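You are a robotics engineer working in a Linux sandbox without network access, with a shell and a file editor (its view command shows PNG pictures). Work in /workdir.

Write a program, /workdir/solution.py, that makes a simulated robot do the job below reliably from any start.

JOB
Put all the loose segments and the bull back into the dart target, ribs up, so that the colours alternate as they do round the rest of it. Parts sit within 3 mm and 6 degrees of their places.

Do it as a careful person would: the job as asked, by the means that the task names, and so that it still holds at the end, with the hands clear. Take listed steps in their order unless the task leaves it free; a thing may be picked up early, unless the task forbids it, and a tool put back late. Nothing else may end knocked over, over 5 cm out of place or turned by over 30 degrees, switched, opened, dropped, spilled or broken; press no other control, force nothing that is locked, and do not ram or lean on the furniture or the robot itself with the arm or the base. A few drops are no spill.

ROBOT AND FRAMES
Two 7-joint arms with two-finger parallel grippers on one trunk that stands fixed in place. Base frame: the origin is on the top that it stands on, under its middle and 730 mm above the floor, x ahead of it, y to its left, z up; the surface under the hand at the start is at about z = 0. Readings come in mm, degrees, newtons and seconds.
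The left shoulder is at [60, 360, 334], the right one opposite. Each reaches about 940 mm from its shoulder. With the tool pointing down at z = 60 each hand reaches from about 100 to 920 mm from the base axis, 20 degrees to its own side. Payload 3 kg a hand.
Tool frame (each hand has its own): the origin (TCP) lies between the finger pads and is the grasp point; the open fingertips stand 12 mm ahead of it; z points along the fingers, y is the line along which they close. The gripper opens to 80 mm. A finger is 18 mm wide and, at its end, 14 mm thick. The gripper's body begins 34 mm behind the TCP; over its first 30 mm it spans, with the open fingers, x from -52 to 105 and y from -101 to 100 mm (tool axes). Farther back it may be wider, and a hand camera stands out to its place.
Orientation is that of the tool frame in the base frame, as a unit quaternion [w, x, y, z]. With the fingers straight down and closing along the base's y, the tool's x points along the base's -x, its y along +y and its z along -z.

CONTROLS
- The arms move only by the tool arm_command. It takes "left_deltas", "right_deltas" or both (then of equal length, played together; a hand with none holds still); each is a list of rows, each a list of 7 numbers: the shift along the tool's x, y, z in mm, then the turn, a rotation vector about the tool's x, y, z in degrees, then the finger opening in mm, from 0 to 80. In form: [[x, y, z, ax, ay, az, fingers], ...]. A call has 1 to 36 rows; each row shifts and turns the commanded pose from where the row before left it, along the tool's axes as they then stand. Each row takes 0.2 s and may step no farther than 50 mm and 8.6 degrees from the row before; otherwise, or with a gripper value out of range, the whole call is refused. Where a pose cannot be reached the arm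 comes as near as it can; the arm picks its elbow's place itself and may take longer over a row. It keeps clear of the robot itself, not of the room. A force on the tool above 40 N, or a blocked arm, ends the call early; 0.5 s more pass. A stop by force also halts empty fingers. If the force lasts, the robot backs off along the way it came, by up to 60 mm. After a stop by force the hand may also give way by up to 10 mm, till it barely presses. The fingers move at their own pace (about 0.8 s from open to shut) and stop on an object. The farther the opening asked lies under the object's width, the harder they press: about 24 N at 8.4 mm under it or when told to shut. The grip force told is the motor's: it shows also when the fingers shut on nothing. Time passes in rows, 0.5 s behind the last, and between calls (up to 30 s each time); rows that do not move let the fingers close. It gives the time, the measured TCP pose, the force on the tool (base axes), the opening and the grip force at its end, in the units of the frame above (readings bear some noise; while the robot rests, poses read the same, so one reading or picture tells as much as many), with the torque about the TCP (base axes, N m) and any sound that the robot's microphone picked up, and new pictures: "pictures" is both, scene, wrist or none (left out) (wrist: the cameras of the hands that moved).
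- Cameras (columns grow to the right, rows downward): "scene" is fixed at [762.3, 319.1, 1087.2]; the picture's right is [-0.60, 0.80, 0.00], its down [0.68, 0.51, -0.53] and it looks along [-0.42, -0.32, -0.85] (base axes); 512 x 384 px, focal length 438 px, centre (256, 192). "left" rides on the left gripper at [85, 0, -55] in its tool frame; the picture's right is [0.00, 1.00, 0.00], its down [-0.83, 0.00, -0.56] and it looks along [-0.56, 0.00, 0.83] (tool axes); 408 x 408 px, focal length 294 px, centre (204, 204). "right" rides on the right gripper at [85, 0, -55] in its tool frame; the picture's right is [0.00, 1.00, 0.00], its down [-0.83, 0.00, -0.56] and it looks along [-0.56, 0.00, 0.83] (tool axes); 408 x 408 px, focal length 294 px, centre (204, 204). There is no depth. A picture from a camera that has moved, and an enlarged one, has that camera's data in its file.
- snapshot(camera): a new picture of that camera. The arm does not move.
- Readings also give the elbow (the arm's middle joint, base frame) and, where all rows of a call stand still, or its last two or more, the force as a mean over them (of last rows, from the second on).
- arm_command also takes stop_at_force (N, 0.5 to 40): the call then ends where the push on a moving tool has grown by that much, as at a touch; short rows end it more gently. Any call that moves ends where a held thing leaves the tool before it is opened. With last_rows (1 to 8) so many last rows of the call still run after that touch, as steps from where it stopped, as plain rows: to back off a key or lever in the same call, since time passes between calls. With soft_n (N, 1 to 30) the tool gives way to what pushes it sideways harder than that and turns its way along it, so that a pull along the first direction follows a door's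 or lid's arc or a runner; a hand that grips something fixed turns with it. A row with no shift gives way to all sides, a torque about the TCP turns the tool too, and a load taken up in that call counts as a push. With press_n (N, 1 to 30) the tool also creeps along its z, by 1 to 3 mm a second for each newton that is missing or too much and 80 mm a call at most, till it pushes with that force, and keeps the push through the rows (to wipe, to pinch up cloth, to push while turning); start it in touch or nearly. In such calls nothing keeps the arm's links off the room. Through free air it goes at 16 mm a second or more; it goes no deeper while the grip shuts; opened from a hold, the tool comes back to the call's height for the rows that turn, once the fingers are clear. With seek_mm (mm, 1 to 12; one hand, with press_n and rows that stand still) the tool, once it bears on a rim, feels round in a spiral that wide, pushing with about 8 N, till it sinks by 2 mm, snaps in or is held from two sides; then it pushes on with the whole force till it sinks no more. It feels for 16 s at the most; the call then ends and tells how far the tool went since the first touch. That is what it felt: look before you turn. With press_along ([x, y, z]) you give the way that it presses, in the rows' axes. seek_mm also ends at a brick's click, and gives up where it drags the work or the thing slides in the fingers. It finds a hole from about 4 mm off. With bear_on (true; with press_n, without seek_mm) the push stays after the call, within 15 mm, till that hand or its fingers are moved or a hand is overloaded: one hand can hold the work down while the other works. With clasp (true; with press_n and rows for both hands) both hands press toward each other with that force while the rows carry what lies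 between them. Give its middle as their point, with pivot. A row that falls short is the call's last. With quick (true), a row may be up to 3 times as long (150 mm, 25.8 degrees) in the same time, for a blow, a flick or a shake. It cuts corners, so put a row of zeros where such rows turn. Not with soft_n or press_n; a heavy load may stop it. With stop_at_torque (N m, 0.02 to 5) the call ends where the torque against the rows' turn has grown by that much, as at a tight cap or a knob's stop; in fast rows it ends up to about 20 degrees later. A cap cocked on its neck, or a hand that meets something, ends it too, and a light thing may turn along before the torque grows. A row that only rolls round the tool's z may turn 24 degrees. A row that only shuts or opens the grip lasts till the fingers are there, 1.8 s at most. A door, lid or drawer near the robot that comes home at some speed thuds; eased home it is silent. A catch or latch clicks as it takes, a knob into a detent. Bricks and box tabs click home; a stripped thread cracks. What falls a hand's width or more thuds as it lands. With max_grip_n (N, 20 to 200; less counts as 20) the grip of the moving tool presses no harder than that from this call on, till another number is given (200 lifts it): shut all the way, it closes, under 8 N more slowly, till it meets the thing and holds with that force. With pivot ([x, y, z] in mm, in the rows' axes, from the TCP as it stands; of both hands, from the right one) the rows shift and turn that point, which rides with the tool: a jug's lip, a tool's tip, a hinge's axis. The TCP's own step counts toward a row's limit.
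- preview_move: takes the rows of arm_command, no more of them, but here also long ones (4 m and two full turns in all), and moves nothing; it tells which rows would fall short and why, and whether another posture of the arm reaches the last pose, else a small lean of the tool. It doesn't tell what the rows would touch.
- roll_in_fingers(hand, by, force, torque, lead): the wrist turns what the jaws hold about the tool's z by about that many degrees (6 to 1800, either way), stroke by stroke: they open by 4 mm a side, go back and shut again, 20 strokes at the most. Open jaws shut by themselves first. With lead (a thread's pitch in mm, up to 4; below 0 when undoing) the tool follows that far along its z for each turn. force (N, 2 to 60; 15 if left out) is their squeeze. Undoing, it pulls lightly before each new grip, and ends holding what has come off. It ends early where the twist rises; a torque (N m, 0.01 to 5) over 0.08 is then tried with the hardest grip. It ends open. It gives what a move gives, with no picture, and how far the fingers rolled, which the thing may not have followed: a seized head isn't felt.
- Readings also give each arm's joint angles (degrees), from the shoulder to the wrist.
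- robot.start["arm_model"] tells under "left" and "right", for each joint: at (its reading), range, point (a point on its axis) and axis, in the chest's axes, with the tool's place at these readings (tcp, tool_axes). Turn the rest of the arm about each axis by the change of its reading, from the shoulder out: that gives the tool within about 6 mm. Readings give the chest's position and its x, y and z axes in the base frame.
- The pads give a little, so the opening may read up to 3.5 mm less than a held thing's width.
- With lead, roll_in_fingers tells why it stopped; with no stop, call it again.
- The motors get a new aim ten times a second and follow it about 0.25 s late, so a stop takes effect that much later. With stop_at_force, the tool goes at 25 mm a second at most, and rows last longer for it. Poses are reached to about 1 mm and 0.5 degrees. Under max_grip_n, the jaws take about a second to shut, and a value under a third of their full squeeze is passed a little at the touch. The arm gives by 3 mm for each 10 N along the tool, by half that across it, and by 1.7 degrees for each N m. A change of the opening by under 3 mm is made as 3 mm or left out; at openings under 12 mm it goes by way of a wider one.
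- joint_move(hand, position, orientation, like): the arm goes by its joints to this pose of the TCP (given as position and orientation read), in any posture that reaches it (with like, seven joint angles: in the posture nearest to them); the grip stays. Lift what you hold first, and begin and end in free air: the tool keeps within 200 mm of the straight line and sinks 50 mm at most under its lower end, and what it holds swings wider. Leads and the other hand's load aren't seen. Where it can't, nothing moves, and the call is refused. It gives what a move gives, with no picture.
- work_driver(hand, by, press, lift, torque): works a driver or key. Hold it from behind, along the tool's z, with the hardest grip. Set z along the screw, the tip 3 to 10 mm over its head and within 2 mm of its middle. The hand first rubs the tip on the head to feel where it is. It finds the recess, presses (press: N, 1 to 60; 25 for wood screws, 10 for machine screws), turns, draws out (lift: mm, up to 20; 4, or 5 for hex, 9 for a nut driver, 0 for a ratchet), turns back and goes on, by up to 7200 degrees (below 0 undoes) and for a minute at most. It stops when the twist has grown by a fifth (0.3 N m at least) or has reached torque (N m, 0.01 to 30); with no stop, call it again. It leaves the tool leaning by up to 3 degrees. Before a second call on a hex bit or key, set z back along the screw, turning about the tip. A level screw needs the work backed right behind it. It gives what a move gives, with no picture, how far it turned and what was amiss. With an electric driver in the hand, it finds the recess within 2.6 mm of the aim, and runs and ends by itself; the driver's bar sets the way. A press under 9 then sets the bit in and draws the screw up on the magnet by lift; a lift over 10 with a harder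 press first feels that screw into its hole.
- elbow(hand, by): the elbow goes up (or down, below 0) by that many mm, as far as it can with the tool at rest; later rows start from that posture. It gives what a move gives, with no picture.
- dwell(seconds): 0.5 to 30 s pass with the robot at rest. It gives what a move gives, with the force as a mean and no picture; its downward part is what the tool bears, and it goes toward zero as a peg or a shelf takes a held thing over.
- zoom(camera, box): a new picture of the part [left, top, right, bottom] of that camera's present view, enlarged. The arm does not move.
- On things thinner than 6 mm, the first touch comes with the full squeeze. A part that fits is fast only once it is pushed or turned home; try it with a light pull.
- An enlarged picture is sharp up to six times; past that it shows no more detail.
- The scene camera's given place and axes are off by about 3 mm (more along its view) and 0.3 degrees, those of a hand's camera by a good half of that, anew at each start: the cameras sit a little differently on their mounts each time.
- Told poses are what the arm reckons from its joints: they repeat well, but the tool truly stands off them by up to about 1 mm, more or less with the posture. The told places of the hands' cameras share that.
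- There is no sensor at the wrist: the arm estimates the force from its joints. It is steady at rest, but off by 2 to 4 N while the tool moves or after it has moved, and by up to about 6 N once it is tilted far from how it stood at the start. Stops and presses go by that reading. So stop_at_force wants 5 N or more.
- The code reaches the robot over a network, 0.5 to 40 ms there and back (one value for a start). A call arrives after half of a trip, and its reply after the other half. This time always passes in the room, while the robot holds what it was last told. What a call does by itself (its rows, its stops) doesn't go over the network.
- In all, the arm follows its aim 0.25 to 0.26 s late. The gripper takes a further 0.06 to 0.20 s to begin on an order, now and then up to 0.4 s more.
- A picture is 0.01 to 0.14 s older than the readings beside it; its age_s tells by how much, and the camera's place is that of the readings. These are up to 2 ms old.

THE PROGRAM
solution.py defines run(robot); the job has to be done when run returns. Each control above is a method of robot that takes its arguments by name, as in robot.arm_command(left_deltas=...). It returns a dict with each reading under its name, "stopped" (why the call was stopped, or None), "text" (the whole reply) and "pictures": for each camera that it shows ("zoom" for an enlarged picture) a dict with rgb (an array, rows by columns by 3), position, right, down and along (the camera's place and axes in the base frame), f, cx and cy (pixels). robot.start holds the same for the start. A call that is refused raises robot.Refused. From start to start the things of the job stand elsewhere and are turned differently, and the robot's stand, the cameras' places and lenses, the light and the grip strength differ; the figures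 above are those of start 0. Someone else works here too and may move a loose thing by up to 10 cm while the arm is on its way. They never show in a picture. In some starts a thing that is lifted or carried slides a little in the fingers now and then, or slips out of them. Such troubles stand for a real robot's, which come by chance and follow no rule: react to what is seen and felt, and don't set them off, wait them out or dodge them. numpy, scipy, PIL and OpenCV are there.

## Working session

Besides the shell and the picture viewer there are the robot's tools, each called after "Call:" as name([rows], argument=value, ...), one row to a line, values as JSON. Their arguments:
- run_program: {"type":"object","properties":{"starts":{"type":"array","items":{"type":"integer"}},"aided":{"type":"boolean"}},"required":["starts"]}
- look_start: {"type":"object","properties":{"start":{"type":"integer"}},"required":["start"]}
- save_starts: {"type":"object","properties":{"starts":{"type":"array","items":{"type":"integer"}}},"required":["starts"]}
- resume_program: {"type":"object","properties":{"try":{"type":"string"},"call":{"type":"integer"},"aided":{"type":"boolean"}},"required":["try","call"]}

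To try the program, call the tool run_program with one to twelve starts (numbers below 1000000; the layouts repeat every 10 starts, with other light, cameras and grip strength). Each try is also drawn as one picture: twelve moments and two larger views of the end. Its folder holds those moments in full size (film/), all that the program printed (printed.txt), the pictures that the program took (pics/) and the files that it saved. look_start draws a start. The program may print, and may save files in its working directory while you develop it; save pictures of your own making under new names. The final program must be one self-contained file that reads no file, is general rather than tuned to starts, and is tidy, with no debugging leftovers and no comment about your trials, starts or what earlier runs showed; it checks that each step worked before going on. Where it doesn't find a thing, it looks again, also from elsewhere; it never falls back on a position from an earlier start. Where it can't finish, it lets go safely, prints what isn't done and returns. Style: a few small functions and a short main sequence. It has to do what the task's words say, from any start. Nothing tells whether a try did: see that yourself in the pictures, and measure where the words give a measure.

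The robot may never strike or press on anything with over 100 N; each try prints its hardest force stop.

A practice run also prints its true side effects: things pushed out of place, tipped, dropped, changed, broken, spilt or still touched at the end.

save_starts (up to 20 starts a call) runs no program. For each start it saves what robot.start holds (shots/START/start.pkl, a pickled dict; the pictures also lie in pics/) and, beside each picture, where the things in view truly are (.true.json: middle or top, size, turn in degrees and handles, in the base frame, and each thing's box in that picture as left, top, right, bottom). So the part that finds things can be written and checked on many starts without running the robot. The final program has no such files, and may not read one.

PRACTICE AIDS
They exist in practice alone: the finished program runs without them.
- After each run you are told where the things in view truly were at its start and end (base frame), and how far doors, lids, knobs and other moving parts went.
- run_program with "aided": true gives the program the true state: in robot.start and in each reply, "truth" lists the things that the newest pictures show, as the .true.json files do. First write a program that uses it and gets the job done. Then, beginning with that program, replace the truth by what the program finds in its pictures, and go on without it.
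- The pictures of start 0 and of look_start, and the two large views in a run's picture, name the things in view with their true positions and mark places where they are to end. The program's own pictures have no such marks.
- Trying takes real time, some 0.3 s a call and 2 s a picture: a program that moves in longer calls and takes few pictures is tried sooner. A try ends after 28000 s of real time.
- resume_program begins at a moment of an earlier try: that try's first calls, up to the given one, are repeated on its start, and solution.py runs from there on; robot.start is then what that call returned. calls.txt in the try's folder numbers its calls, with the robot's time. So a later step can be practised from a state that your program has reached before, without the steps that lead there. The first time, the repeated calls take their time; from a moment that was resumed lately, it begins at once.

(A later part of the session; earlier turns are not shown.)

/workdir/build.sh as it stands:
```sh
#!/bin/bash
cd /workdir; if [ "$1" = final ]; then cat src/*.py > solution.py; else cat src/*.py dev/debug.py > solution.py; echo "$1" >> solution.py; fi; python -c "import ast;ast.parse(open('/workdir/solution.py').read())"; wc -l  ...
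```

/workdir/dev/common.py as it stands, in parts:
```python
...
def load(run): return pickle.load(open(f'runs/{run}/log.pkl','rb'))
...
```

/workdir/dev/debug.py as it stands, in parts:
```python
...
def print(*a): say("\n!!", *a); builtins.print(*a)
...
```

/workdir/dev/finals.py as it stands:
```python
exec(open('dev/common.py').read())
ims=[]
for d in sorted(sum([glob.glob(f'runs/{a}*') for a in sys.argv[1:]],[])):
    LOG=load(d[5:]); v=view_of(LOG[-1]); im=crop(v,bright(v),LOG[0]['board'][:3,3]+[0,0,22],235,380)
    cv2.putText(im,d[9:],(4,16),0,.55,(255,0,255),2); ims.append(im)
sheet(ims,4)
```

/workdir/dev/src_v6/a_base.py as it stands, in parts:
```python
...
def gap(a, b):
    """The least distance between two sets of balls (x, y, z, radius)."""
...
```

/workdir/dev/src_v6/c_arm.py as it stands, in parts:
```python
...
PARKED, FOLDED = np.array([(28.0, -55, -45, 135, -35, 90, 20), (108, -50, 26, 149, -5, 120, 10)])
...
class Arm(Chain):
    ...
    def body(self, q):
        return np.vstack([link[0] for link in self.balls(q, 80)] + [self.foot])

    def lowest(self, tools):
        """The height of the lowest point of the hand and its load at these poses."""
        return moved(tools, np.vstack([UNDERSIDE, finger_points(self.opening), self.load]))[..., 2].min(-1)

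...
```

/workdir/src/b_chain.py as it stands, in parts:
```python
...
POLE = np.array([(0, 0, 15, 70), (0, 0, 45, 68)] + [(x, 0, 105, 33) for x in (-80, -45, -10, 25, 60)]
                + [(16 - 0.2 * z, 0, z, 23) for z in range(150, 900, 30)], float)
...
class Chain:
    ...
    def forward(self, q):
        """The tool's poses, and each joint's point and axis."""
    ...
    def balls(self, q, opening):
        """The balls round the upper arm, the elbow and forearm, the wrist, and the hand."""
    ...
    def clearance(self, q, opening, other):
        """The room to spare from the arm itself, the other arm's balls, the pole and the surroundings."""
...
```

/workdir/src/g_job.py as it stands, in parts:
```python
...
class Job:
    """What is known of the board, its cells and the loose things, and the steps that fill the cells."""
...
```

Call:
run_program(starts=[53,60,61,62,63,64,67,68,69,6], aided=false)

```text
start 53: the program ran to its end; ended at 1131 s after 686 calls; force stops 0; side effects: none; picture: runs/032_start53/film.png
truly, at the start (base frame, mm): narrow segment middle [192.0, 190.0, 13.0], turned -82.0 degrees; short ring segment middle [452.0, -508.0, 13.0], turned -172.0 degrees; wide segment middle [74.0, 155.0, 13.0], turned -177.0 degrees; long ring segment middle [290.0, 141.0, 13.0], turned -4.0 degrees; narrow segment middle [296.0, -516.0, 13.0], turned -165.0 degrees; short ring segment middle [202.0, -412.0, 13.0], turned -90.0 degrees; wide segment middle [400.0, -446.0, 13.0], turned -78.0 degrees; long ring segment middle [204.0, -514.0, 13.0], turned -9.0 degrees; narrow segment middle [398.0, 132.0, 13.0], turned -81.0 degrees; short ring segment middle [284.0, 220.0, 13.0], turned -109.0 degrees; wide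 segment middle [284.0, -624.0, 13.0], turned 38.0 degrees; long ring segment middle [274.0, -394.0, 13.0], turned 46.0 degrees; narrow segment middle [261.0, 316.0, 13.0], turned -55.0 degrees; short ring segment middle [168.0, 91.0, 13.0], turned 113.0 degrees; wide segment middle [194.0, -628.0, 13.0], turned 58.0 degrees; long ring segment middle [348.0, 209.0, 13.0], turned 14.0 degrees
truly, at the end (base frame, mm): narrow segment middle [292.0, -111.0, 21.0], turned 63.0 degrees; short ring segment middle [248.0, -88.0, 21.0], turned 63.0 degrees; wide segment middle [202.0, -164.0, 21.0], turned 99.0 degrees; long ring segment middle [184.0, -56.0, 21.0], turned 63.0 degrees; narrow segment middle [286.0, -130.0, 21.0], turned 81.0 degrees; short ring segment middle [249.0, -192.0, 21.0], turned 117.0 degrees; wide segment middle [201.0, -117.0, 21.0], turned 81.0 degrees; long ring segment middle [184.0, -225.0, 21.0], turned 118.0 degrees; narrow segment middle [286.0, -150.0, 21.0], turned 99.0 degrees; short ring segment middle [237.0, -158.0, 21.0], turned 99.0 degrees; wide segment middle [216.0, -71.0, 21.0], turned 63.0 degrees; long ring segment middle [165.0, -170.0, 21.0], turned 99.0 degrees; narrow segment middle [292.0, -169.0, 21.0], turned 117.0 degrees; short ring segment middle [237.0, -122.0, 21.0], turned 80.0 degrees; wide segment middle [216.0, -209.0, 21.0], turned 117.0 degrees; long ring segment middle [165.0, -111.0, 21.0], turned 79.0 degrees

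start 60: the program ran to its end; ended at 1189 s after 729 calls; force stops 0; side effects: none; picture: runs/032_start60/film.png
truly, at the start (base frame, mm): narrow segment middle [393.0, 293.0, 13.0], turned -33.0 degrees; short ring segment middle [527.0, -621.0, 13.0], turned 63.0 degrees; wide segment middle [138.0, 152.0, 13.0], turned 94.0 degrees; long ring segment middle [309.0, 91.0, 13.0], turned 7.0 degrees; narrow segment middle [373.0, -590.0, 13.0], turned 116.0 degrees; short ring segment middle [146.0, -476.0, 13.0], turned 172.0 degrees; wide segment middle [515.0, -446.0, 13.0], turned -132.0 degrees; long ring segment middle [239.0, -439.0, 13.0], turned -22.0 degrees; narrow segment middle [531.0, 67.0, 13.0], turned 116.0 degrees; short ring segment middle [433.0, 195.0, 13.0], turned -78.0 degrees; wide segment middle [320.0, -684.0, 13.0], turned -115.0 degrees; long ring segment middle [405.0, -503.0, 13.0], turned 34.0 degrees; narrow segment middle [232.0, 299.0, 13.0], turned -44.0 degrees; short ring segment middle [240.0, 117.0, 13.0], turned 70.0 degrees; wide segment middle [191.0, -670.0, 13.0], turned -159.0 degrees; long ring segment middle [516.0, 135.0, 13.0], turned -174.0 degrees
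truly, at the end (base frame, mm): narrow segment middle [343.0, -161.0, 21.0], turned 63.0 degrees; short ring segment middle [287.0, -207.0, 21.0], turned 99.0 degrees; wide segment middle [251.0, -213.0, 21.0], turned 99.0 degrees; long ring segment middle [213.0, -220.0, 21.0], turned 99.0 degrees; narrow segment middle [336.0, -180.0, 21.0], turned 81.0 degrees; short ring segment middle [298.0, -242.0, 21.0], turned 118.0 degrees; wide segment middle [251.0, -166.0, 21.0], turned 81.0 degrees; long ring segment middle [232.0, -276.0, 21.0], turned 116.0 degrees; narrow segment middle [336.0, -200.0, 21.0], turned 99.0 degrees; short ring segment middle [298.0, -138.0, 21.0], turned 62.0 degrees; wide segment middle [266.0, -121.0, 21.0], turned 63.0 degrees; long ring segment middle [234.0, -105.0, 21.0], turned 63.0 degrees; narrow segment middle [342.0, -220.0, 21.0], turned 117.0 degrees; short ring segment middle [287.0, -172.0, 21.0], turned 81.0 degrees; wide segment middle [266.0, -259.0, 21.0], turned 117.0 degrees; long ring segment middle [216.0, -161.0, 21.0], turned 81.0 degrees
black narrow segment at 240, 308: the part slipped out
green short ring segment at 527, -620: the part slipped out

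start 61: the program ran to its end; ended at 1124 s after 673 calls; force stops 0; side effects: none; picture: runs/032_start61/film.png
truly, at the start (base frame, mm): narrow segment middle [339.0, 291.0, 13.0], turned -95.0 degrees; short ring segment middle [496.0, -574.0, 13.0], turned -92.0 degrees; wide segment middle [22.0, 111.0, 13.0], turned -169.0 degrees; long ring segment middle [288.0, 127.0, 13.0], turned -20.0 degrees; narrow segment middle [278.0, -505.0, 13.0], turned 83.0 degrees; short ring segment middle [257.0, -449.0, 13.0], turned 178.0 degrees; wide segment middle [433.0, -430.0, 13.0], turned -103.0 degrees; long ring segment middle [94.0, -483.0, 13.0], turned -32.0 degrees; narrow segment middle [375.0, 144.0, 13.0], turned -85.0 degrees; short ring segment middle [202.0, 250.0, 13.0], turned -101.0 degrees; wide segment middle [318.0, -578.0, 13.0], turned -70.0 degrees; long ring segment middle [329.0, -434.0, 13.0], turned -54.0 degrees; narrow segment middle [57.0, 197.0, 13.0], turned -69.0 degrees; short ring segment middle [172.0, 184.0, 13.0], turned 46.0 degrees; wide segment middle [113.0, -563.0, 13.0], turned 76.0 degrees; long ring segment middle [465.0, 200.0, 13.0], turned -38.0 degrees
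truly, at the end (base frame, mm): narrow segment middle [293.0, -111.0, 21.0], turned 63.0 degrees; short ring segment middle [248.0, -89.0, 21.0], turned 63.0 degrees; wide segment middle [201.0, -164.0, 21.0], turned 99.0 degrees; long ring segment middle [183.0, -55.0, 21.0], turned 64.0 degrees; narrow segment middle [286.0, -130.0, 21.0], turned 81.0 degrees; short ring segment middle [248.0, -192.0, 21.0], turned 117.0 degrees; wide segment middle [201.0, -117.0, 21.0], turned 81.0 degrees; long ring segment middle [182.0, -225.0, 21.0], turned 117.0 degrees; narrow segment middle [287.0, -150.0, 21.0], turned 99.0 degrees; short ring segment middle [237.0, -157.0, 21.0], turned 99.0 degrees; wide segment middle [216.0, -71.0, 21.0], turned 63.0 degrees; long ring segment middle [166.0, -169.0, 21.0], turned 99.0 degrees; narrow segment middle [293.0, -169.0, 21.0], turned 117.0 degrees; short ring segment middle [237.0, -123.0, 21.0], turned 81.0 degrees; wide segment middle [216.0, -208.0, 21.0], turned 117.0 degrees; long ring segment middle [164.0, -110.0, 21.0], turned 81.0 degrees

start 62: the program ran to its end; ended at 1044 s after 662 calls; force stops 0; side effects: none; picture: runs/032_start62/film.png
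truly, at the start (base frame, mm): narrow segment middle [241.0, 186.0, 13.0], turned 95.0 degrees; short ring segment middle [469.0, -639.0, 13.0], turned -28.0 degrees; wide segment middle [114.0, 153.0, 13.0], turned -159.0 degrees; long ring segment middle [309.0, 87.0, 13.0], turned 25.0 degrees; narrow segment middle [345.0, -554.0, 13.0], turned -86.0 degrees; short ring segment middle [251.0, -440.0, 13.0], turned -34.0 degrees; wide segment middle [530.0, -462.0, 13.0], turned -154.0 degrees; long ring segment middle [223.0, -519.0, 13.0], turned -5.0 degrees; narrow segment middle [551.0, 97.0, 13.0], turned -142.0 degrees; short ring segment middle [396.0, 211.0, 13.0], turned -73.0 degrees; wide segment middle [326.0, -640.0, 13.0], turned -46.0 degrees; long ring segment middle [387.0, -472.0, 13.0], turned 24.0 degrees; narrow segment middle [219.0, 304.0, 13.0], turned -68.0 degrees; short ring segment middle [107.0, 40.0, 13.0], turned 178.0 degrees; wide segment middle [186.0, -656.0, 13.0], turned -126.0 degrees; long ring segment middle [458.0, 59.0, 13.0], turned -8.0 degrees
truly, at the end (base frame, mm): narrow segment middle [336.0, -200.0, 21.0], turned 99.0 degrees; short ring segment middle [298.0, -139.0, 21.0], turned 63.0 degrees; wide segment middle [251.0, -214.0, 21.0], turned 99.0 degrees; long ring segment middle [216.0, -219.0, 21.0], turned 99.0 degrees; narrow segment middle [336.0, -180.0, 21.0], turned 81.0 degrees; short ring segment middle [287.0, -173.0, 21.0], turned 80.0 degrees; wide segment middle [251.0, -166.0, 21.0], turned 81.0 degrees; long ring segment middle [233.0, -276.0, 21.0], turned 117.0 degrees; narrow segment middle [342.0, -161.0, 21.0], turned 63.0 degrees; short ring segment middle [287.0, -208.0, 21.0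], turned 99.0 degrees; wide segment middle [266.0, -121.0, 21.0], turned 63.0 degrees; long ring segment middle [234.0, -105.0, 21.0], turned 63.0 degrees; narrow segment middle [342.0, -220.0, 21.0], turned 117.0 degrees; short ring segment middle [298.0, -242.0, 21.0], turned 118.0 degrees; wide segment middle [265.0, -259.0, 21.0], turned 117.0 degrees; long ring segment middle [214.0, -161.0, 21.0], turned 81.0 degrees
green long ring segment at 386, -471: the fingers don't hold the part

start 63: the program ran to its end; ended at 1067 s after 636 calls; force stops 0; side effects: none; picture: runs/032_start63/film.png
truly, at the start (base frame, mm): narrow segment middle [192.0, 190.0, 13.0], turned -82.0 degrees; short ring segment middle [452.0, -508.0, 13.0], turned -172.0 degrees; wide segment middle [74.0, 155.0, 13.0], turned -177.0 degrees; long ring segment middle [290.0, 141.0, 13.0], turned -4.0 degrees; narrow segment middle [296.0, -516.0, 13.0], turned -165.0 degrees; short ring segment middle [202.0, -412.0, 13.0], turned -90.0 degrees; wide segment middle [400.0, -446.0, 13.0], turned -78.0 degrees; long ring segment middle [204.0, -514.0, 13.0], turned -9.0 degrees; narrow segment middle [398.0, 132.0, 13.0], turned -81.0 degrees; short ring segment middle [284.0, 220.0, 13.0], turned -109.0 degrees; wide segment middle [284.0, -624.0, 13.0], turned 38.0 degrees; long ring segment middle [274.0, -394.0, 13.0], turned 46.0 degrees; narrow segment middle [261.0, 316.0, 13.0], turned -55.0 degrees; short ring segment middle [168.0, 91.0, 13.0], turned 113.0 degrees; wide segment middle [194.0, -628.0, 13.0], turned 58.0 degrees; long ring segment middle [348.0, 209.0, 13.0], turned 14.0 degrees
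truly, at the end (base frame, mm): narrow segment middle [292.0, -111.0, 21.0], turned 63.0 degrees; short ring segment middle [248.0, -88.0, 21.0], turned 62.0 degrees; wide segment middle [201.0, -163.0, 21.0], turned 99.0 degrees; long ring segment middle [166.0, -169.0, 21.0], turned 99.0 degrees; narrow segment middle [286.0, -130.0, 21.0], turned 81.0 degrees; short ring segment middle [248.0, -192.0, 21.0], turned 118.0 degrees; wide segment middle [201.0, -117.0, 21.0], turned 81.0 degrees; long ring segment middle [182.0, -225.0, 21.0], turned 117.0 degrees; narrow segment middle [286.0, -150.0, 21.0], turned 99.0 degrees; short ring segment middle [237.0, -158.0, 21.0], turned 99.0 degrees; wide segment middle [216.0, -71.0, 21.0], turned 63.0 degrees; long ring segment middle [184.0, -56.0, 21.0], turned 63.0 degrees; narrow segment middle [293.0, -169.0, 21.0], turned 117.0 degrees; short ring segment middle [237.0, -122.0, 21.0], turned 81.0 degrees; wide segment middle [215.0, -208.0, 21.0], turned 117.0 degrees; long ring segment middle [166.0, -111.0, 21.0], turned 81.0 degrees

start 64: the program ran to its end; ended at 1483 s after 914 calls; force stops 0; side effects: none; picture: runs/032_start64/film.png
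truly, at the start (base frame, mm): narrow segment middle [415.0, 265.0, 13.0], turned -103.0 degrees; short ring segment middle [544.0, -658.0, 13.0], turned -40.0 degrees; wide segment middle [116.0, 31.0, 13.0], turned -45.0 degrees; long ring segment middle [338.0, 85.0, 13.0], turned -11.0 degrees; narrow segment middle [369.0, -549.0, 13.0], turned 60.0 degrees; short ring segment middle [310.0, -438.0, 13.0], turned -176.0 degrees; wide segment middle [467.0, -544.0, 13.0], turned -119.0 degrees; long ring segment middle [276.0, -570.0, 13.0], turned -18.0 degrees; narrow segment middle [434.0, 73.0, 13.0], turned -99.0 degrees; short ring segment middle [261.0, 134.0, 13.0], turned 103.0 degrees; wide segment middle [323.0, -657.0, 13.0], turned -92.0 degrees; long ring segment middle [200.0, -415.0, 13.0], turned -9.0 degrees; narrow segment middle [104.0, 218.0, 13.0], turned -90.0 degrees; short ring segment middle [189.0, -12.0, 13.0], turned 40.0 degrees; wide segment middle [82.0, -546.0, 13.0], turned -55.0 degrees; long ring segment middle [486.0, 166.0, 13.0], turned 36.0 degrees
truly, at the end (base frame, mm): narrow segment middle [342.0, -161.0, 21.0], turned 63.0 degrees; short ring segment middle [298.0, -138.0, 21.0], turned 63.0 degrees; wide segment middle [251.0, -214.0, 21.0], turned 99.0 degrees; long ring segment middle [233.0, -106.0, 21.0], turned 63.0 degrees; narrow segment middle [342.0, -220.0, 21.0], turned 117.0 degrees; short ring segment middle [287.0, -172.0, 21.0], turned 82.0 degrees; wide segment middle [251.0, -166.0, 21.0], turned 81.0 degrees; long ring segment middle [233.0, -275.0, 21.0], turned 117.0 degrees; narrow segment middle [336.0, -200.0, 21.0], turned 99.0 degrees; short ring segment middle [287.0, -208.0, 21.0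], turned 99.0 degrees; wide segment middle [266.0, -121.0, 21.0], turned 62.0 degrees; long ring segment middle [216.0, -220.0, 21.0], turned 99.0 degrees; narrow segment middle [336.0, -179.0, 21.0], turned 81.0 degrees; short ring segment middle [298.0, -241.0, 21.0], turned 117.0 degrees; wide segment middle [266.0, -258.0, 21.0], turned 117.0 degrees; long ring segment middle [216.0, -161.0, 21.0], turned 81.0 degrees
black narrow segment at 358, -543: the part slipped out
black wide segment at 82, -546: the part slipped out

start 67: the program ran to its end; ended at 1155 s after 702 calls; force stops 1, the hardest at 54 N; side effects: none; picture: runs/032_start67/film.png
truly, at the start (base frame, mm): narrow segment middle [361.0, 248.0, 13.0], turned -95.0 degrees; short ring segment middle [540.0, -551.0, 13.0], turned 30.0 degrees; wide segment middle [61.0, 221.0, 13.0], turned -133.0 degrees; long ring segment middle [253.0, 53.0, 13.0], turned 29.0 degrees; narrow segment middle [327.0, -575.0, 13.0], turned 62.0 degrees; short ring segment middle [128.0, -485.0, 13.0], turned -128.0 degrees; wide segment middle [495.0, -429.0, 13.0], turned -68.0 degrees; long ring segment middle [182.0, -583.0, 13.0], turned -26.0 degrees; narrow segment middle [444.0, 83.0, 13.0], turned -104.0 degrees; short ring segment middle [248.0, 166.0, 13.0], turned -76.0 degrees; wide segment middle [289.0, -668.0, 13.0], turned -42.0 degrees; long ring segment middle [385.0, -461.0, 13.0], turned 21.0 degrees; narrow segment middle [46.0, 116.0, 13.0], turned -84.0 degrees; short ring segment middle [98.0, 43.0, 13.0], turned 63.0 degrees; wide segment middle [179.0, -670.0, 13.0], turned 128.0 degrees; long ring segment middle [473.0, 156.0, 13.0], turned -11.0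 degrees
truly, at the end (base frame, mm): narrow segment middle [286.0, -200.0, 21.0], turned 99.0 degrees; short ring segment middle [248.0, -139.0, 21.0], turned 63.0 degrees; wide segment middle [201.0, -214.0, 21.0], turned 99.0 degrees; long ring segment middle [165.0, -219.0, 21.0], turned 98.0 degrees; narrow segment middle [286.0, -180.0, 21.0], turned 81.0 degrees; short ring segment middle [248.0, -242.0, 21.0], turned 116.0 degrees; wide segment middle [201.0, -166.0, 21.0], turned 81.0 degrees; long ring segment middle [182.0, -276.0, 21.0], turned 116.0 degrees; narrow segment middle [292.0, -160.0, 21.0], turned 63.0 degrees; short ring segment middle [237.0, -207.0, 21.0], turned 99.0 degrees; wide segment middle [215.0, -121.0, 21.0], turned 63.0 degrees; long ring segment middle [183.0, -105.0, 21.0], turned 62.0 degrees; narrow segment middle [292.0, -220.0, 21.0], turned 117.0 degrees; short ring segment middle [237.0, -172.0, 21.0], turned 81.0 degrees; wide segment middle [215.0, -258.0, 21.0], turned 117.0 degrees; long ring segment middle [165.0, -161.0, 21.0], turned 81.0 degrees
yellow wide segment at 63, 220: the part slipped out

start 68: the program ran to its end; ended at 1143 s after 703 calls; force stops 0; side effects: none; picture: runs/032_start68/film.png
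truly, at the start (base frame, mm): narrow segment middle [246.0, 267.0, 13.0], turned -92.0 degrees; short ring segment middle [434.0, -577.0, 13.0], turned -100.0 degrees; wide segment middle [98.0, 238.0, 13.0], turned -66.0 degrees; long ring segment middle [287.0, 207.0, 13.0], turned -23.0 degrees; narrow segment middle [308.0, -424.0, 13.0], turned 81.0 degrees; short ring segment middle [178.0, -285.0, 13.0], turned -35.0 degrees; wide segment middle [466.0, -383.0, 13.0], turned 47.0 degrees; long ring segment middle [145.0, -445.0, 13.0], turned -8.0 degrees; narrow segment middle [413.0, 203.0, 13.0], turned -144.0 degrees; short ring segment middle [414.0, 286.0, 13.0], turned -82.0 degrees; wide segment middle [366.0, -545.0, 13.0], turned 9.0 degrees; long ring segment middle [238.0, -353.0, 13.0], turned 40.0 degrees; narrow segment middle [275.0, 405.0, 13.0], turned -105.0 degrees; short ring segment middle [99.0, 56.0, 13.0], turned 79.0 degrees; wide segment middle [185.0, -542.0, 13.0], turned 140.0 degrees; long ring segment middle [499.0, 266.0, 13.0], turned -28.0 degrees
truly, at the end (base frame, mm): narrow segment middle [337.0, -100.0, 21.0], turned 99.0 degrees; short ring segment middle [298.0, -38.0, 21.0], turned 63.0 degrees; wide segment middle [251.0, -114.0, 21.0], turned 99.0 degrees; long ring segment middle [232.0, -5.0, 21.0], turned 63.0 degrees; narrow segment middle [342.0, -120.0, 21.0], turned 117.0 degrees; short ring segment middle [287.0, -72.0, 21.0], turned 80.0 degrees; wide segment middle [251.0, -67.0, 21.0], turned 81.0 degrees; long ring segment middle [214.0, -60.0, 21.0], turned 81.0 degrees; narrow segment middle [343.0, -61.0, 21.0], turned 63.0 degrees; short ring segment middle [287.0, -108.0, 21.0], turned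 99.0 degrees; wide segment middle [266.0, -22.0, 21.0], turned 63.0 degrees; long ring segment middle [215.0, -119.0, 21.0], turned 99.0 degrees; narrow segment middle [337.0, -80.0, 21.0], turned 81.0 degrees; short ring segment middle [297.0, -142.0, 21.0], turned 117.0 degrees; wide segment middle [266.0, -159.0, 21.0], turned 117.0 degrees; long ring segment middle [234.0, -175.0, 21.0], turned 117.0 degrees
green long ring segment at 288, 208: the part slipped out
green short ring segment at 434, -577: the part slipped out
green short ring segment at 414, 285: the part slipped out

start 69: the program ran to its end; ended at 1117 s after 681 calls; force stops 0; side effects: none; picture: runs/032_start69/film.png
truly, at the start (base frame, mm): narrow segment middle [236.0, 143.0, 13.0], turned -77.0 degrees; short ring segment middle [634.0, -577.0, 13.0], turned -17.0 degrees; wide segment middle [145.0, 17.0, 13.0], turned 44.0 degrees; long ring segment middle [389.0, 93.0, 13.0], turned 20.0 degrees; narrow segment middle [379.0, -533.0, 13.0], turned 86.0 degrees; short ring segment middle [245.0, -474.0, 13.0], turned -78.0 degrees; wide segment middle [519.0, -445.0, 13.0], turned -166.0 degrees; long ring segment middle [206.0, -575.0, 13.0], turned 46.0 degrees; narrow segment middle [540.0, 45.0, 13.0], turned -33.0 degrees; short ring segment middle [332.0, 181.0, 13.0], turned -87.0 degrees; wide segment middle [287.0, -622.0, 13.0], turned -74.0 degrees; long ring segment middle [365.0, -458.0, 13.0], turned 19.0 degrees; narrow segment middle [231.0, 297.0, 13.0], turned 51.0 degrees; short ring segment middle [283.0, 52.0, 13.0], turned 87.0 degrees; wide segment middle [53.0, -600.0, 13.0], turned 130.0 degrees; long ring segment middle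 [454.0, 185.0, 13.0], turned -20.0 degrees
truly, at the end (base frame, mm): narrow segment middle [342.0, -161.0, 21.0], turned 63.0 degrees; short ring segment middle [298.0, -139.0, 21.0], turned 63.0 degrees; wide segment middle [252.0, -214.0, 21.0], turned 99.0 degrees; long ring segment middle [233.0, -104.0, 21.0], turned 63.0 degrees; narrow segment middle [336.0, -180.0, 21.0], turned 81.0 degrees; short ring segment middle [287.0, -172.0, 21.0], turned 81.0 degrees; wide segment middle [251.0, -166.0, 21.0], turned 81.0 degrees; long ring segment middle [233.0, -275.0, 21.0], turned 117.0 degrees; narrow segment middle [336.0, -200.0, 21.0], turned 99.0 degrees; short ring segment middle [287.0, -208.0, 21.0], turned 99.0 degrees; wide segment middle [266.0, -122.0, 21.0], turned 62.0 degrees; long ring segment middle [215.0, -220.0, 21.0], turned 99.0 degrees; narrow segment middle [343.0, -219.0, 21.0], turned 117.0 degrees; short ring segment middle [298.0, -242.0, 21.0], turned 116.0 degrees; wide segment middle [266.0, -259.0, 21.0], turned 117.0 degrees; long ring segment middle [215.0, -160.0, 21.0], turned 81.0 degrees
yellow wide segment at 288, -621: the part slipped out

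start 6: the program ran to its end; ended at 1081 s after 645 calls; force stops 0; side effects: none; picture: runs/032_start6/film.png
truly, at the start (base frame, mm): narrow segment middle [414.0, 298.0, 13.0], turned -109.0 degrees; short ring segment middle [490.0, -569.0, 13.0], turned -12.0 degrees; wide segment middle [168.0, 164.0, 13.0], turned 23.0 degrees; long ring segment middle [332.0, 94.0, 13.0], turned -8.0 degrees; narrow segment middle [334.0, -545.0, 13.0], turned -45.0 degrees; short ring segment middle [177.0, -340.0, 13.0], turned 75.0 degrees; wide segment middle [485.0, -480.0, 13.0], turned -67.0 degrees; long ring segment middle [230.0, -544.0, 13.0], turned 5.0 degrees; narrow segment middle [510.0, 93.0, 13.0], turned -93.0 degrees; short ring segment middle [260.0, 99.0, 13.0], turned 150.0 degrees; wide segment middle [333.0, -632.0, 13.0], turned -76.0 degrees; long ring segment middle [279.0, -464.0, 13.0], turned 3.0 degrees; narrow segment middle [204.0, 298.0, 13.0], turned -105.0 degrees; short ring segment middle [121.0, 71.0, 13.0], turned 17.0 degrees; wide segment middle [121.0, -524.0, 13.0], turned 52.0 degrees; long ring segment middle [477.0, 198.0, 13.0], turned -36.0 degrees
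truly, at the end (base frame, mm): narrow segment middle [342.0, -161.0, 21.0], turned 63.0 degrees; short ring segment middle [298.0, -138.0, 21.0], turned 63.0 degrees; wide segment middle [251.0, -214.0, 21.0], turned 99.0 degrees; long ring segment middle [231.0, -105.0, 21.0], turned 63.0 degrees; narrow segment middle [336.0, -180.0, 21.0], turned 81.0 degrees; short ring segment middle [298.0, -242.0, 21.0], turned 118.0 degrees; wide segment middle [251.0, -166.0, 21.0], turned 81.0 degrees; long ring segment middle [233.0, -275.0, 21.0], turned 116.0 degrees; narrow segment middle [336.0, -200.0, 21.0], turned 99.0 degrees; short ring segment middle [287.0, -208.0, 21.0], turned 99.0 degrees; wide segment middle [266.0, -122.0, 21.0], turned 63.0 degrees; long ring segment middle [216.0, -220.0, 21.0], turned 99.0 degrees; narrow segment middle [343.0, -220.0, 21.0], turned 117.0 degrees; short ring segment middle [287.0, -172.0, 21.0], turned 80.0 degrees; wide segment middle [266.0, -258.0, 21.0], turned 117.0 degrees; long ring segment middle [216.0, -160.0, 21.0], turned 81.0 degrees
green short ring segment at 490, -568: the part slipped out
```

```bash
cd /workdir; python dev/finals.py 032; grep -h -B2 -A3 "STOP" runs/032_start67/dev.txt | cut -c1-300; grep -B3 -A2 "the force on the tool pas" runs/032_start67/calls_dev.txt | sed 's/q \[[^]]*\]//' | cut -c1-230; echo; grep -ho "T[0-9.-]*$" runs/032*/dev.txt | sort | uniq -c | sort -k2 | tr '\n' ' '
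```

```text
[v55 t713 c441] black wide segment at 445, 81 l y180 l0>0 w8/20 c0.4 -> [ 214.6 -259.1]  refit [-0.3  1.3  0.1] .73 .38 .32 .35 T0.2 w7.4 | P [-0.1  0.3  1.2  0.2 -0.5  0.2] | P [-0.7 -0.3 -0.2 -0.1  0.1 -0.3] | B [2.  0.4 1. ] 0.79 T0.4 T6.3
[v58 t754 c467] yellow wide segment at 61, 220 r y360 l-30>-30 w52/64 c9.4 -> [445.   82.2] RELAY refit [ 2.4  1.2 -0.3] .85 .50 .39 .49 T-0.1 w51.5
    STOP 782 call 480 stopped (right hand): the force on the tool passed its limit at 54 N (the readings are from after the stop); the commanded pose is now the measured one [140.  235.4  65.3] 0.0

!! yellow wide segment at 63, 220: the part slipped out

477 778.8 r arm_command {} goal [  78.4  204.9   17.4 -152.2   61.2   40.4] miss [-0.8  0.3 -0.1] 0.2  F [0.9, -1.1, 0.9] w 51.5 
478 779.5 r arm_command {} goal [  78.4  204.9   17.4 -152.2   61.2   40.4] miss [-0.7  0.3 -0.1] 0.2  F [1.0, -1.0, 1.1] w 51.5 
479 780.4 r arm_command {} goal [  78.4  204.9   65.4 -152.2   61.2   40.4] miss [-0.7  0.4 -0. ] 0.2  F [-0.4, 0.1, -0.5] w 51.5 
480 781.6 r joint_move {} goal [ 196.2  278.1   79.  -157.9   50.7   41.9] miss [-56.2 -42.7 -13.7] 2.7  F [1.2, 1.6, 0.4] w 0.0 stopped (right hand): the force on the tool passed its limit at 54 N (
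481 782.5 r arm_command {} goal [ 140.   235.4   65.3 -159.1   53.8   40.5] miss [-3.1  0.5 -2. ] 0.4  F [0.1, 0.0, 1.9] w 14.0 
482 783.4 r arm_command {} goal [ 136.9  235.9  108.  -158.8   54.3   40.5] miss [-0.5 -1.   0.2] 0.2  F [0.8, -0.7, -1.2] w 14.0 

      1 T-0.1       1 T0.0       1 T0.4       1 T0.9       1 T2.5       1 T3.5       1 T3.6       3 T5.1       2 T5.2       1 T5.3       2 T5.4       6 T5.5       8 T5.6       3 T5.7       6 T5.8       7 T5.9      10 T6.0      23 T6.1      29 T6.2      20 T6.3      21 T6.4      20 T6.5       5 T6.6       5 T6.7       2 T6.8       2 T6.9       3 T7.0       2 T7.1 
```

View /workdir/pics/a.png

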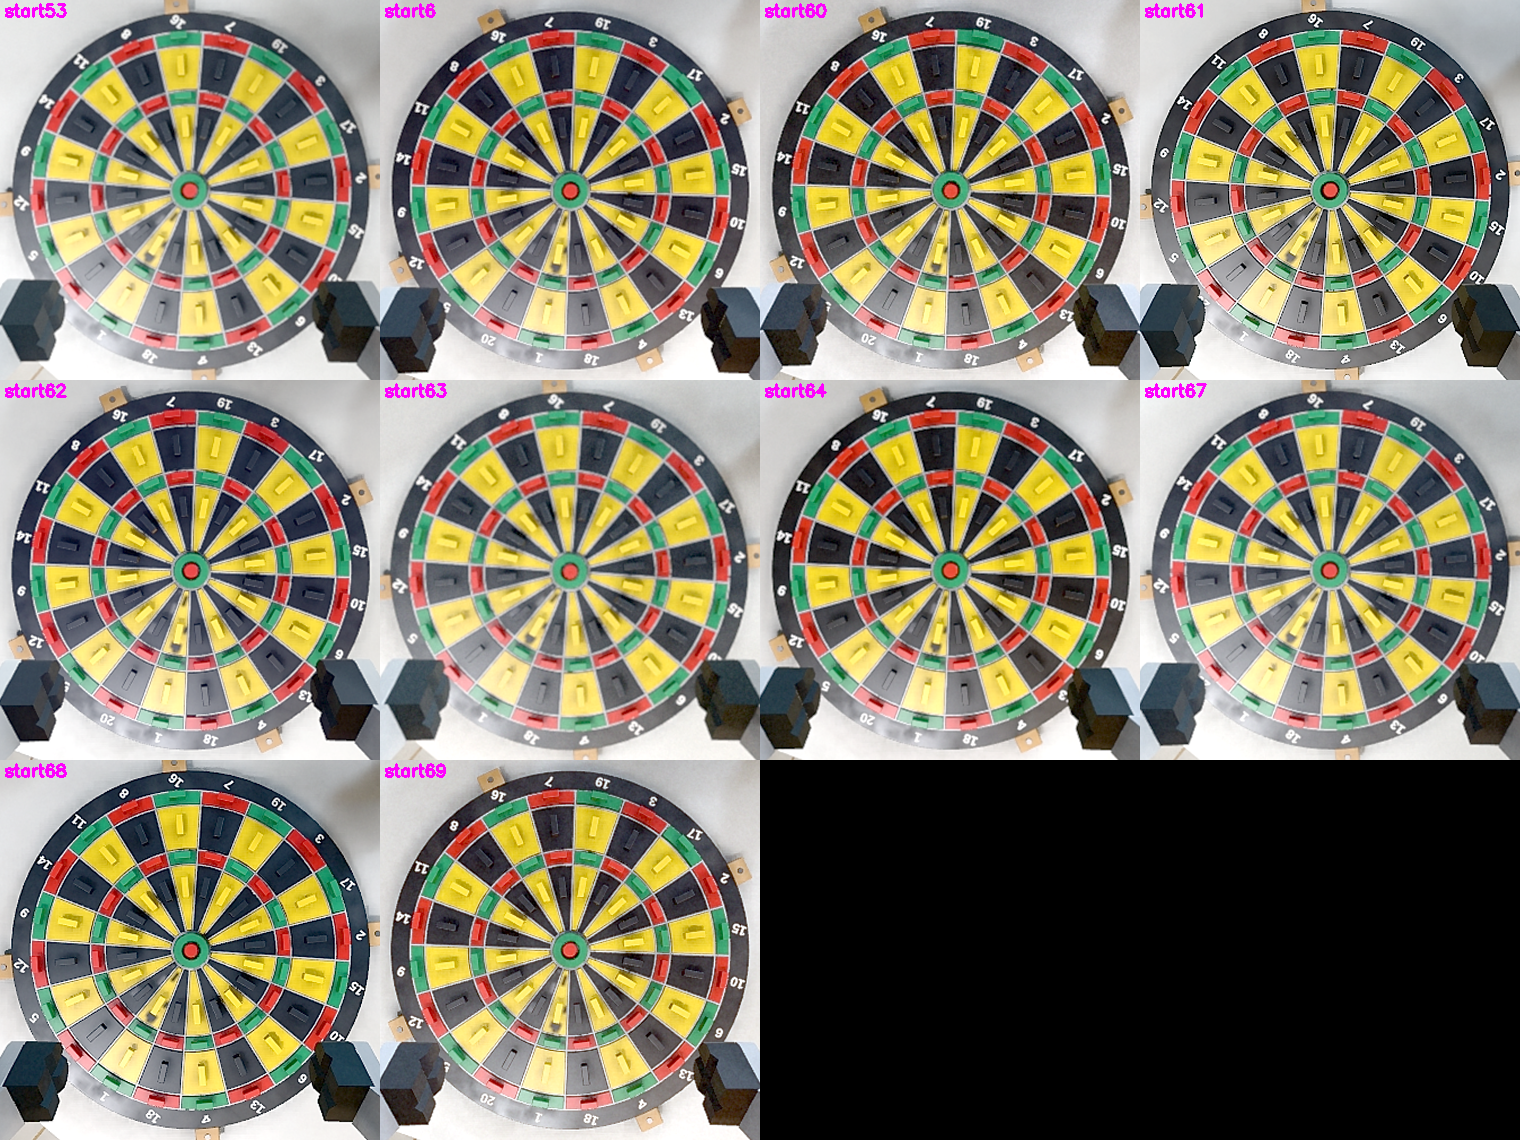

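```bash
cd /workdir; cat dev/common.py | head -30; grep "^47[89] \|^48[01] " runs/032_start67/calls_dev.txt | cut -c1-260; grep -n "^ *48[01]\b" runs/032_start67/calls.txt | cut -c1-600; grep -A8 "yellow wide segment at 63, 220" runs/032_start67/dev.txt | cut -c1-250
```

```text
import pickle,json,glob,time,sys,os
exec(''.join(open(f).read() for f in sorted(glob.glob('src/*.py'))))
np.set_printoptions(precision=2,suppress=True,linewidth=200)
def truth(L):
    out={}
    for s in (L%10,L%10+10):
        for f in glob.glob(f'shots/{s}/pics/*.true.json'):
            for t in json.load(open(f))['things']: out[tuple(np.round(np.array(t['centre'][:2])/8))]=t
    return list(out.values())
def draw(view,items,scale=1):
    im=cv2.resize(np.clip(view.rgb*(150/max(60,np.percentile(view.rgb,85))),0,255).astype(np.uint8),None,fx=scale,fy=scale,interpolation=cv2.INTER_CUBIC)
    for pts,col in items:
        for u in view.project(pts[view.lookup(view.free,pts)>0]): cv2.circle(im,tuple(np.round((u+.5)*scale-.5).astype(int).tolist()),0 if scale<2 else 1,col,-1)
    return im
def sheet(ims,n,name='pics/a.png'):
    ims=list(ims)
    while len(ims)%n: ims.append(ims[0]*0)
    cv2.imwrite(name,np.vstack([np.hstack(ims[i:i+n]) for i in range(0,len(ims),n)])[...,::-1])
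def load(run): return pickle.load(open(f'runs/{run}/log.pkl','rb'))
def view_of(e):
    v=View(e['picture'])
    if 'camera' in e: v.place(e['camera'])
    if 'tool' in e: v.hide_fingers(e['tool'],e['width'])
    return v
SH={s.name:s for s in (NARROW,SHORT,WIDE,LONG,RING,PLUG,BLOCK)}
def job_of(L):
    class R: start=pickle.load(open(f'shots/{L}/start.pkl','rb'))
    S=pickle.load(open('dev/scenes.pkl','rb'))[L]; j=Job(R); j.board=S['board']
    A=sum(sectors(j.board),[]); j.cells=[c for c in A if any(n==c.shape.name and apart(p,c.pose)<2 for n,_,p in S['cells'])]; j.fixed=[c for c in A if c not in j.cells]; T=truth(L)
    j.things=[Thing(SH[n],c,p,1) for n,c,p in S['things']]
478 779.5 r arm_command {} goal [  78.4  204.9   17.4 -152.2   61.2   40.4] miss [-0.7  0.3 -0.1] 0.2 q [ 41.3  47.3  38.4 130.5  -9.6  -2.2 -59.6] F [1.0, -1.0, 1.1] w 51.5 
479 780.4 r arm_command {} goal [  78.4  204.9   65.4 -152.2   61.2   40.4] miss [-0.7  0.4 -0. ] 0.2 q [ 36.3  41.   44.3 133.4  -8.8   2.  -57.7] F [-0.4, 0.1, -0.5] w 51.5 
480 781.6 r joint_move {} goal [ 196.2  278.1   79.  -157.9   50.7   41.9] miss [-56.2 -42.7 -13.7] 2.7 q [ 34.   43.7  43.3 122.1  -2.3  17.4 -73.6] F [1.2, 1.6, 0.4] w 0.0 stopped (right hand): the force on the tool passed its limit at 54 N (
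481 782.5 r arm_command {} goal [ 140.   235.4   65.3 -159.1   53.8   40.5] miss [-3.1  0.5 -2. ] 0.4 q [ 34.7  43.8  43.  122.2  -2.3  16.7 -73. ] F [0.1, 0.0, 1.9] w 14.0 
480:480 781.6 s joint_move
481:481 782.5 s arm_command
!! yellow wide segment at 63, 220: the part slipped out

  search yellow wide segment at 123, 247 c 483 v 59
   locate 3 views 0.97
   inspect [107.1 229.9  22. ] True v 63 [104.2 231.4  13. ] x,z [10.  -0.7  0. ] [ 0.  0. 10.]
[v63 t802 c498] yellow wide segment at 105, 231 r y270 l-26>-26 w53/65 c9.8 -> [444.7  83.3] RELAY refit [ 0.6 -1.   0.7] .90 .40 .47 .44 T0.5 w52.2 T4.1 refit [-3.9 -0.3 -0.6] .89 .39 .41 .50
[v65 t845 c521] yellow wide segment at 448, 82 l y180 l0>0 w8/20 c0.1 -> [ 200.  -214.1]  refit [-0.5  0.2  0.1] .87 .40 .29 .42 T0.4 w7.4 | P [-0.4  0.3  0.9 -0.   0.5  0.2] | P [-1.3 -0.2  0.6 -0.   0.6 -0.5] | B [2.1 0.3 0.6] 0.79 T1.4 T6.2
[v68 t889 c547] black narrow segment at 57, 117 r y180 l50>50 w28/42 c11.2 -> [445.   82.2] RELAY refit [ 0.6 -0.4 -0.3] .95 .08 .23 .07 T0.6 w27.6 T3.5 refit [-0.   0.6  0.8] .91 .07 .23 .07
[v70 t928 c570] black narrow segment at 444, 82 l y270 l0>0 w24/36 c0.0 -> [ 281.5 -225.1]  refit [ 0.8 -0.7  0.5] .77 .15 .26 .14 T0.3 w23.2 | P [-0.5  0.3  0.1 -0.1  0.3  0. ] | P [-0.   0.4 -0.4  0.4  0.4  0.6] | B [1.  0.9 0.9] 0.61 T0.1 T6.2
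```

```bash
cd /workdir; cat > dev/t.py <<'EOF'
exec(open('dev/common.py').read())
class R: start=pickle.load(open('shots/7/start.pkl','rb'))
j=Job(R); l,r=j.arms
q0=np.array([36.3,41.,44.3,133.4,-8.8,2.,-57.7]); q1=np.array([34.,43.7,43.3,122.1,-2.3,17.4,-73.6])
for k in (0,.25,.5,.75,1,1.3):
    q=q0+k*(q1-q0)
    up,fore,wr,hand=r.balls(q[None],51)
    o=l.body(PARKED)
    t=r.forward(q)[0][0]
    print(k,t[:3,3],'clear',r.clearance(q[None],51,o),'foot',gap(hand,l.foot),'pole',gap(np.concatenate([fore,wr,hand],1),POLE),'low',r.lowest(t[None]))
EOF
python dev/t.py; ls runs/032_start67/pics | sed -n 56,64p
```

```text
0 [ 76.83 205.52  65.59] clear [11.48] foot [52.48] pole [35.81] low [50.65]
0.25 [ 93.1  214.18  64.33] clear [12.48] foot [53.48] pole [57.83] low [49.2]
0.5 [109.15 221.98  63.83] clear [10.45] foot [51.45] pole [80.21] low [48.38]
0.75 [124.94 229.    64.13] clear [9.63] foot [50.63] pole [97.21] low [48.24]
1 [140.43 235.27  65.22] clear [12.06] foot [53.06] pole [108.79] low [48.84]
1.3 [158.57 241.9   67.61] clear [18.51] foot [59.51] pole [123.19] low [50.63]
186_left.png
203_left.json
203_left.png
209_left.json
209_left.png
213_left.json
213_left.png
231_right.json
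231_right.png
```

```bash
cd /workdir; cp -r src dev/src_v7; ./build.sh final; grep -n "open(\|pickle\|truth\|TODO\|say(\|import" solution.py; grep -c "print(" solution.py; python -m pyflakes solution.py 2>&1 | head; md5sum solution.py
```

```text
1423 solution.py
5:from contextlib import suppress
6:from copy import copy
7:from dataclasses import dataclass, field
9:import cv2
10:import numpy as np
11:from numpy.linalg import inv, norm
12:from scipy.signal import fftconvolve
13:from scipy.spatial.transform import Rotation
3
python3.13: No module named pyflakes
930d1fb9203d71b895fbc2db9e59626b  solution.py
```

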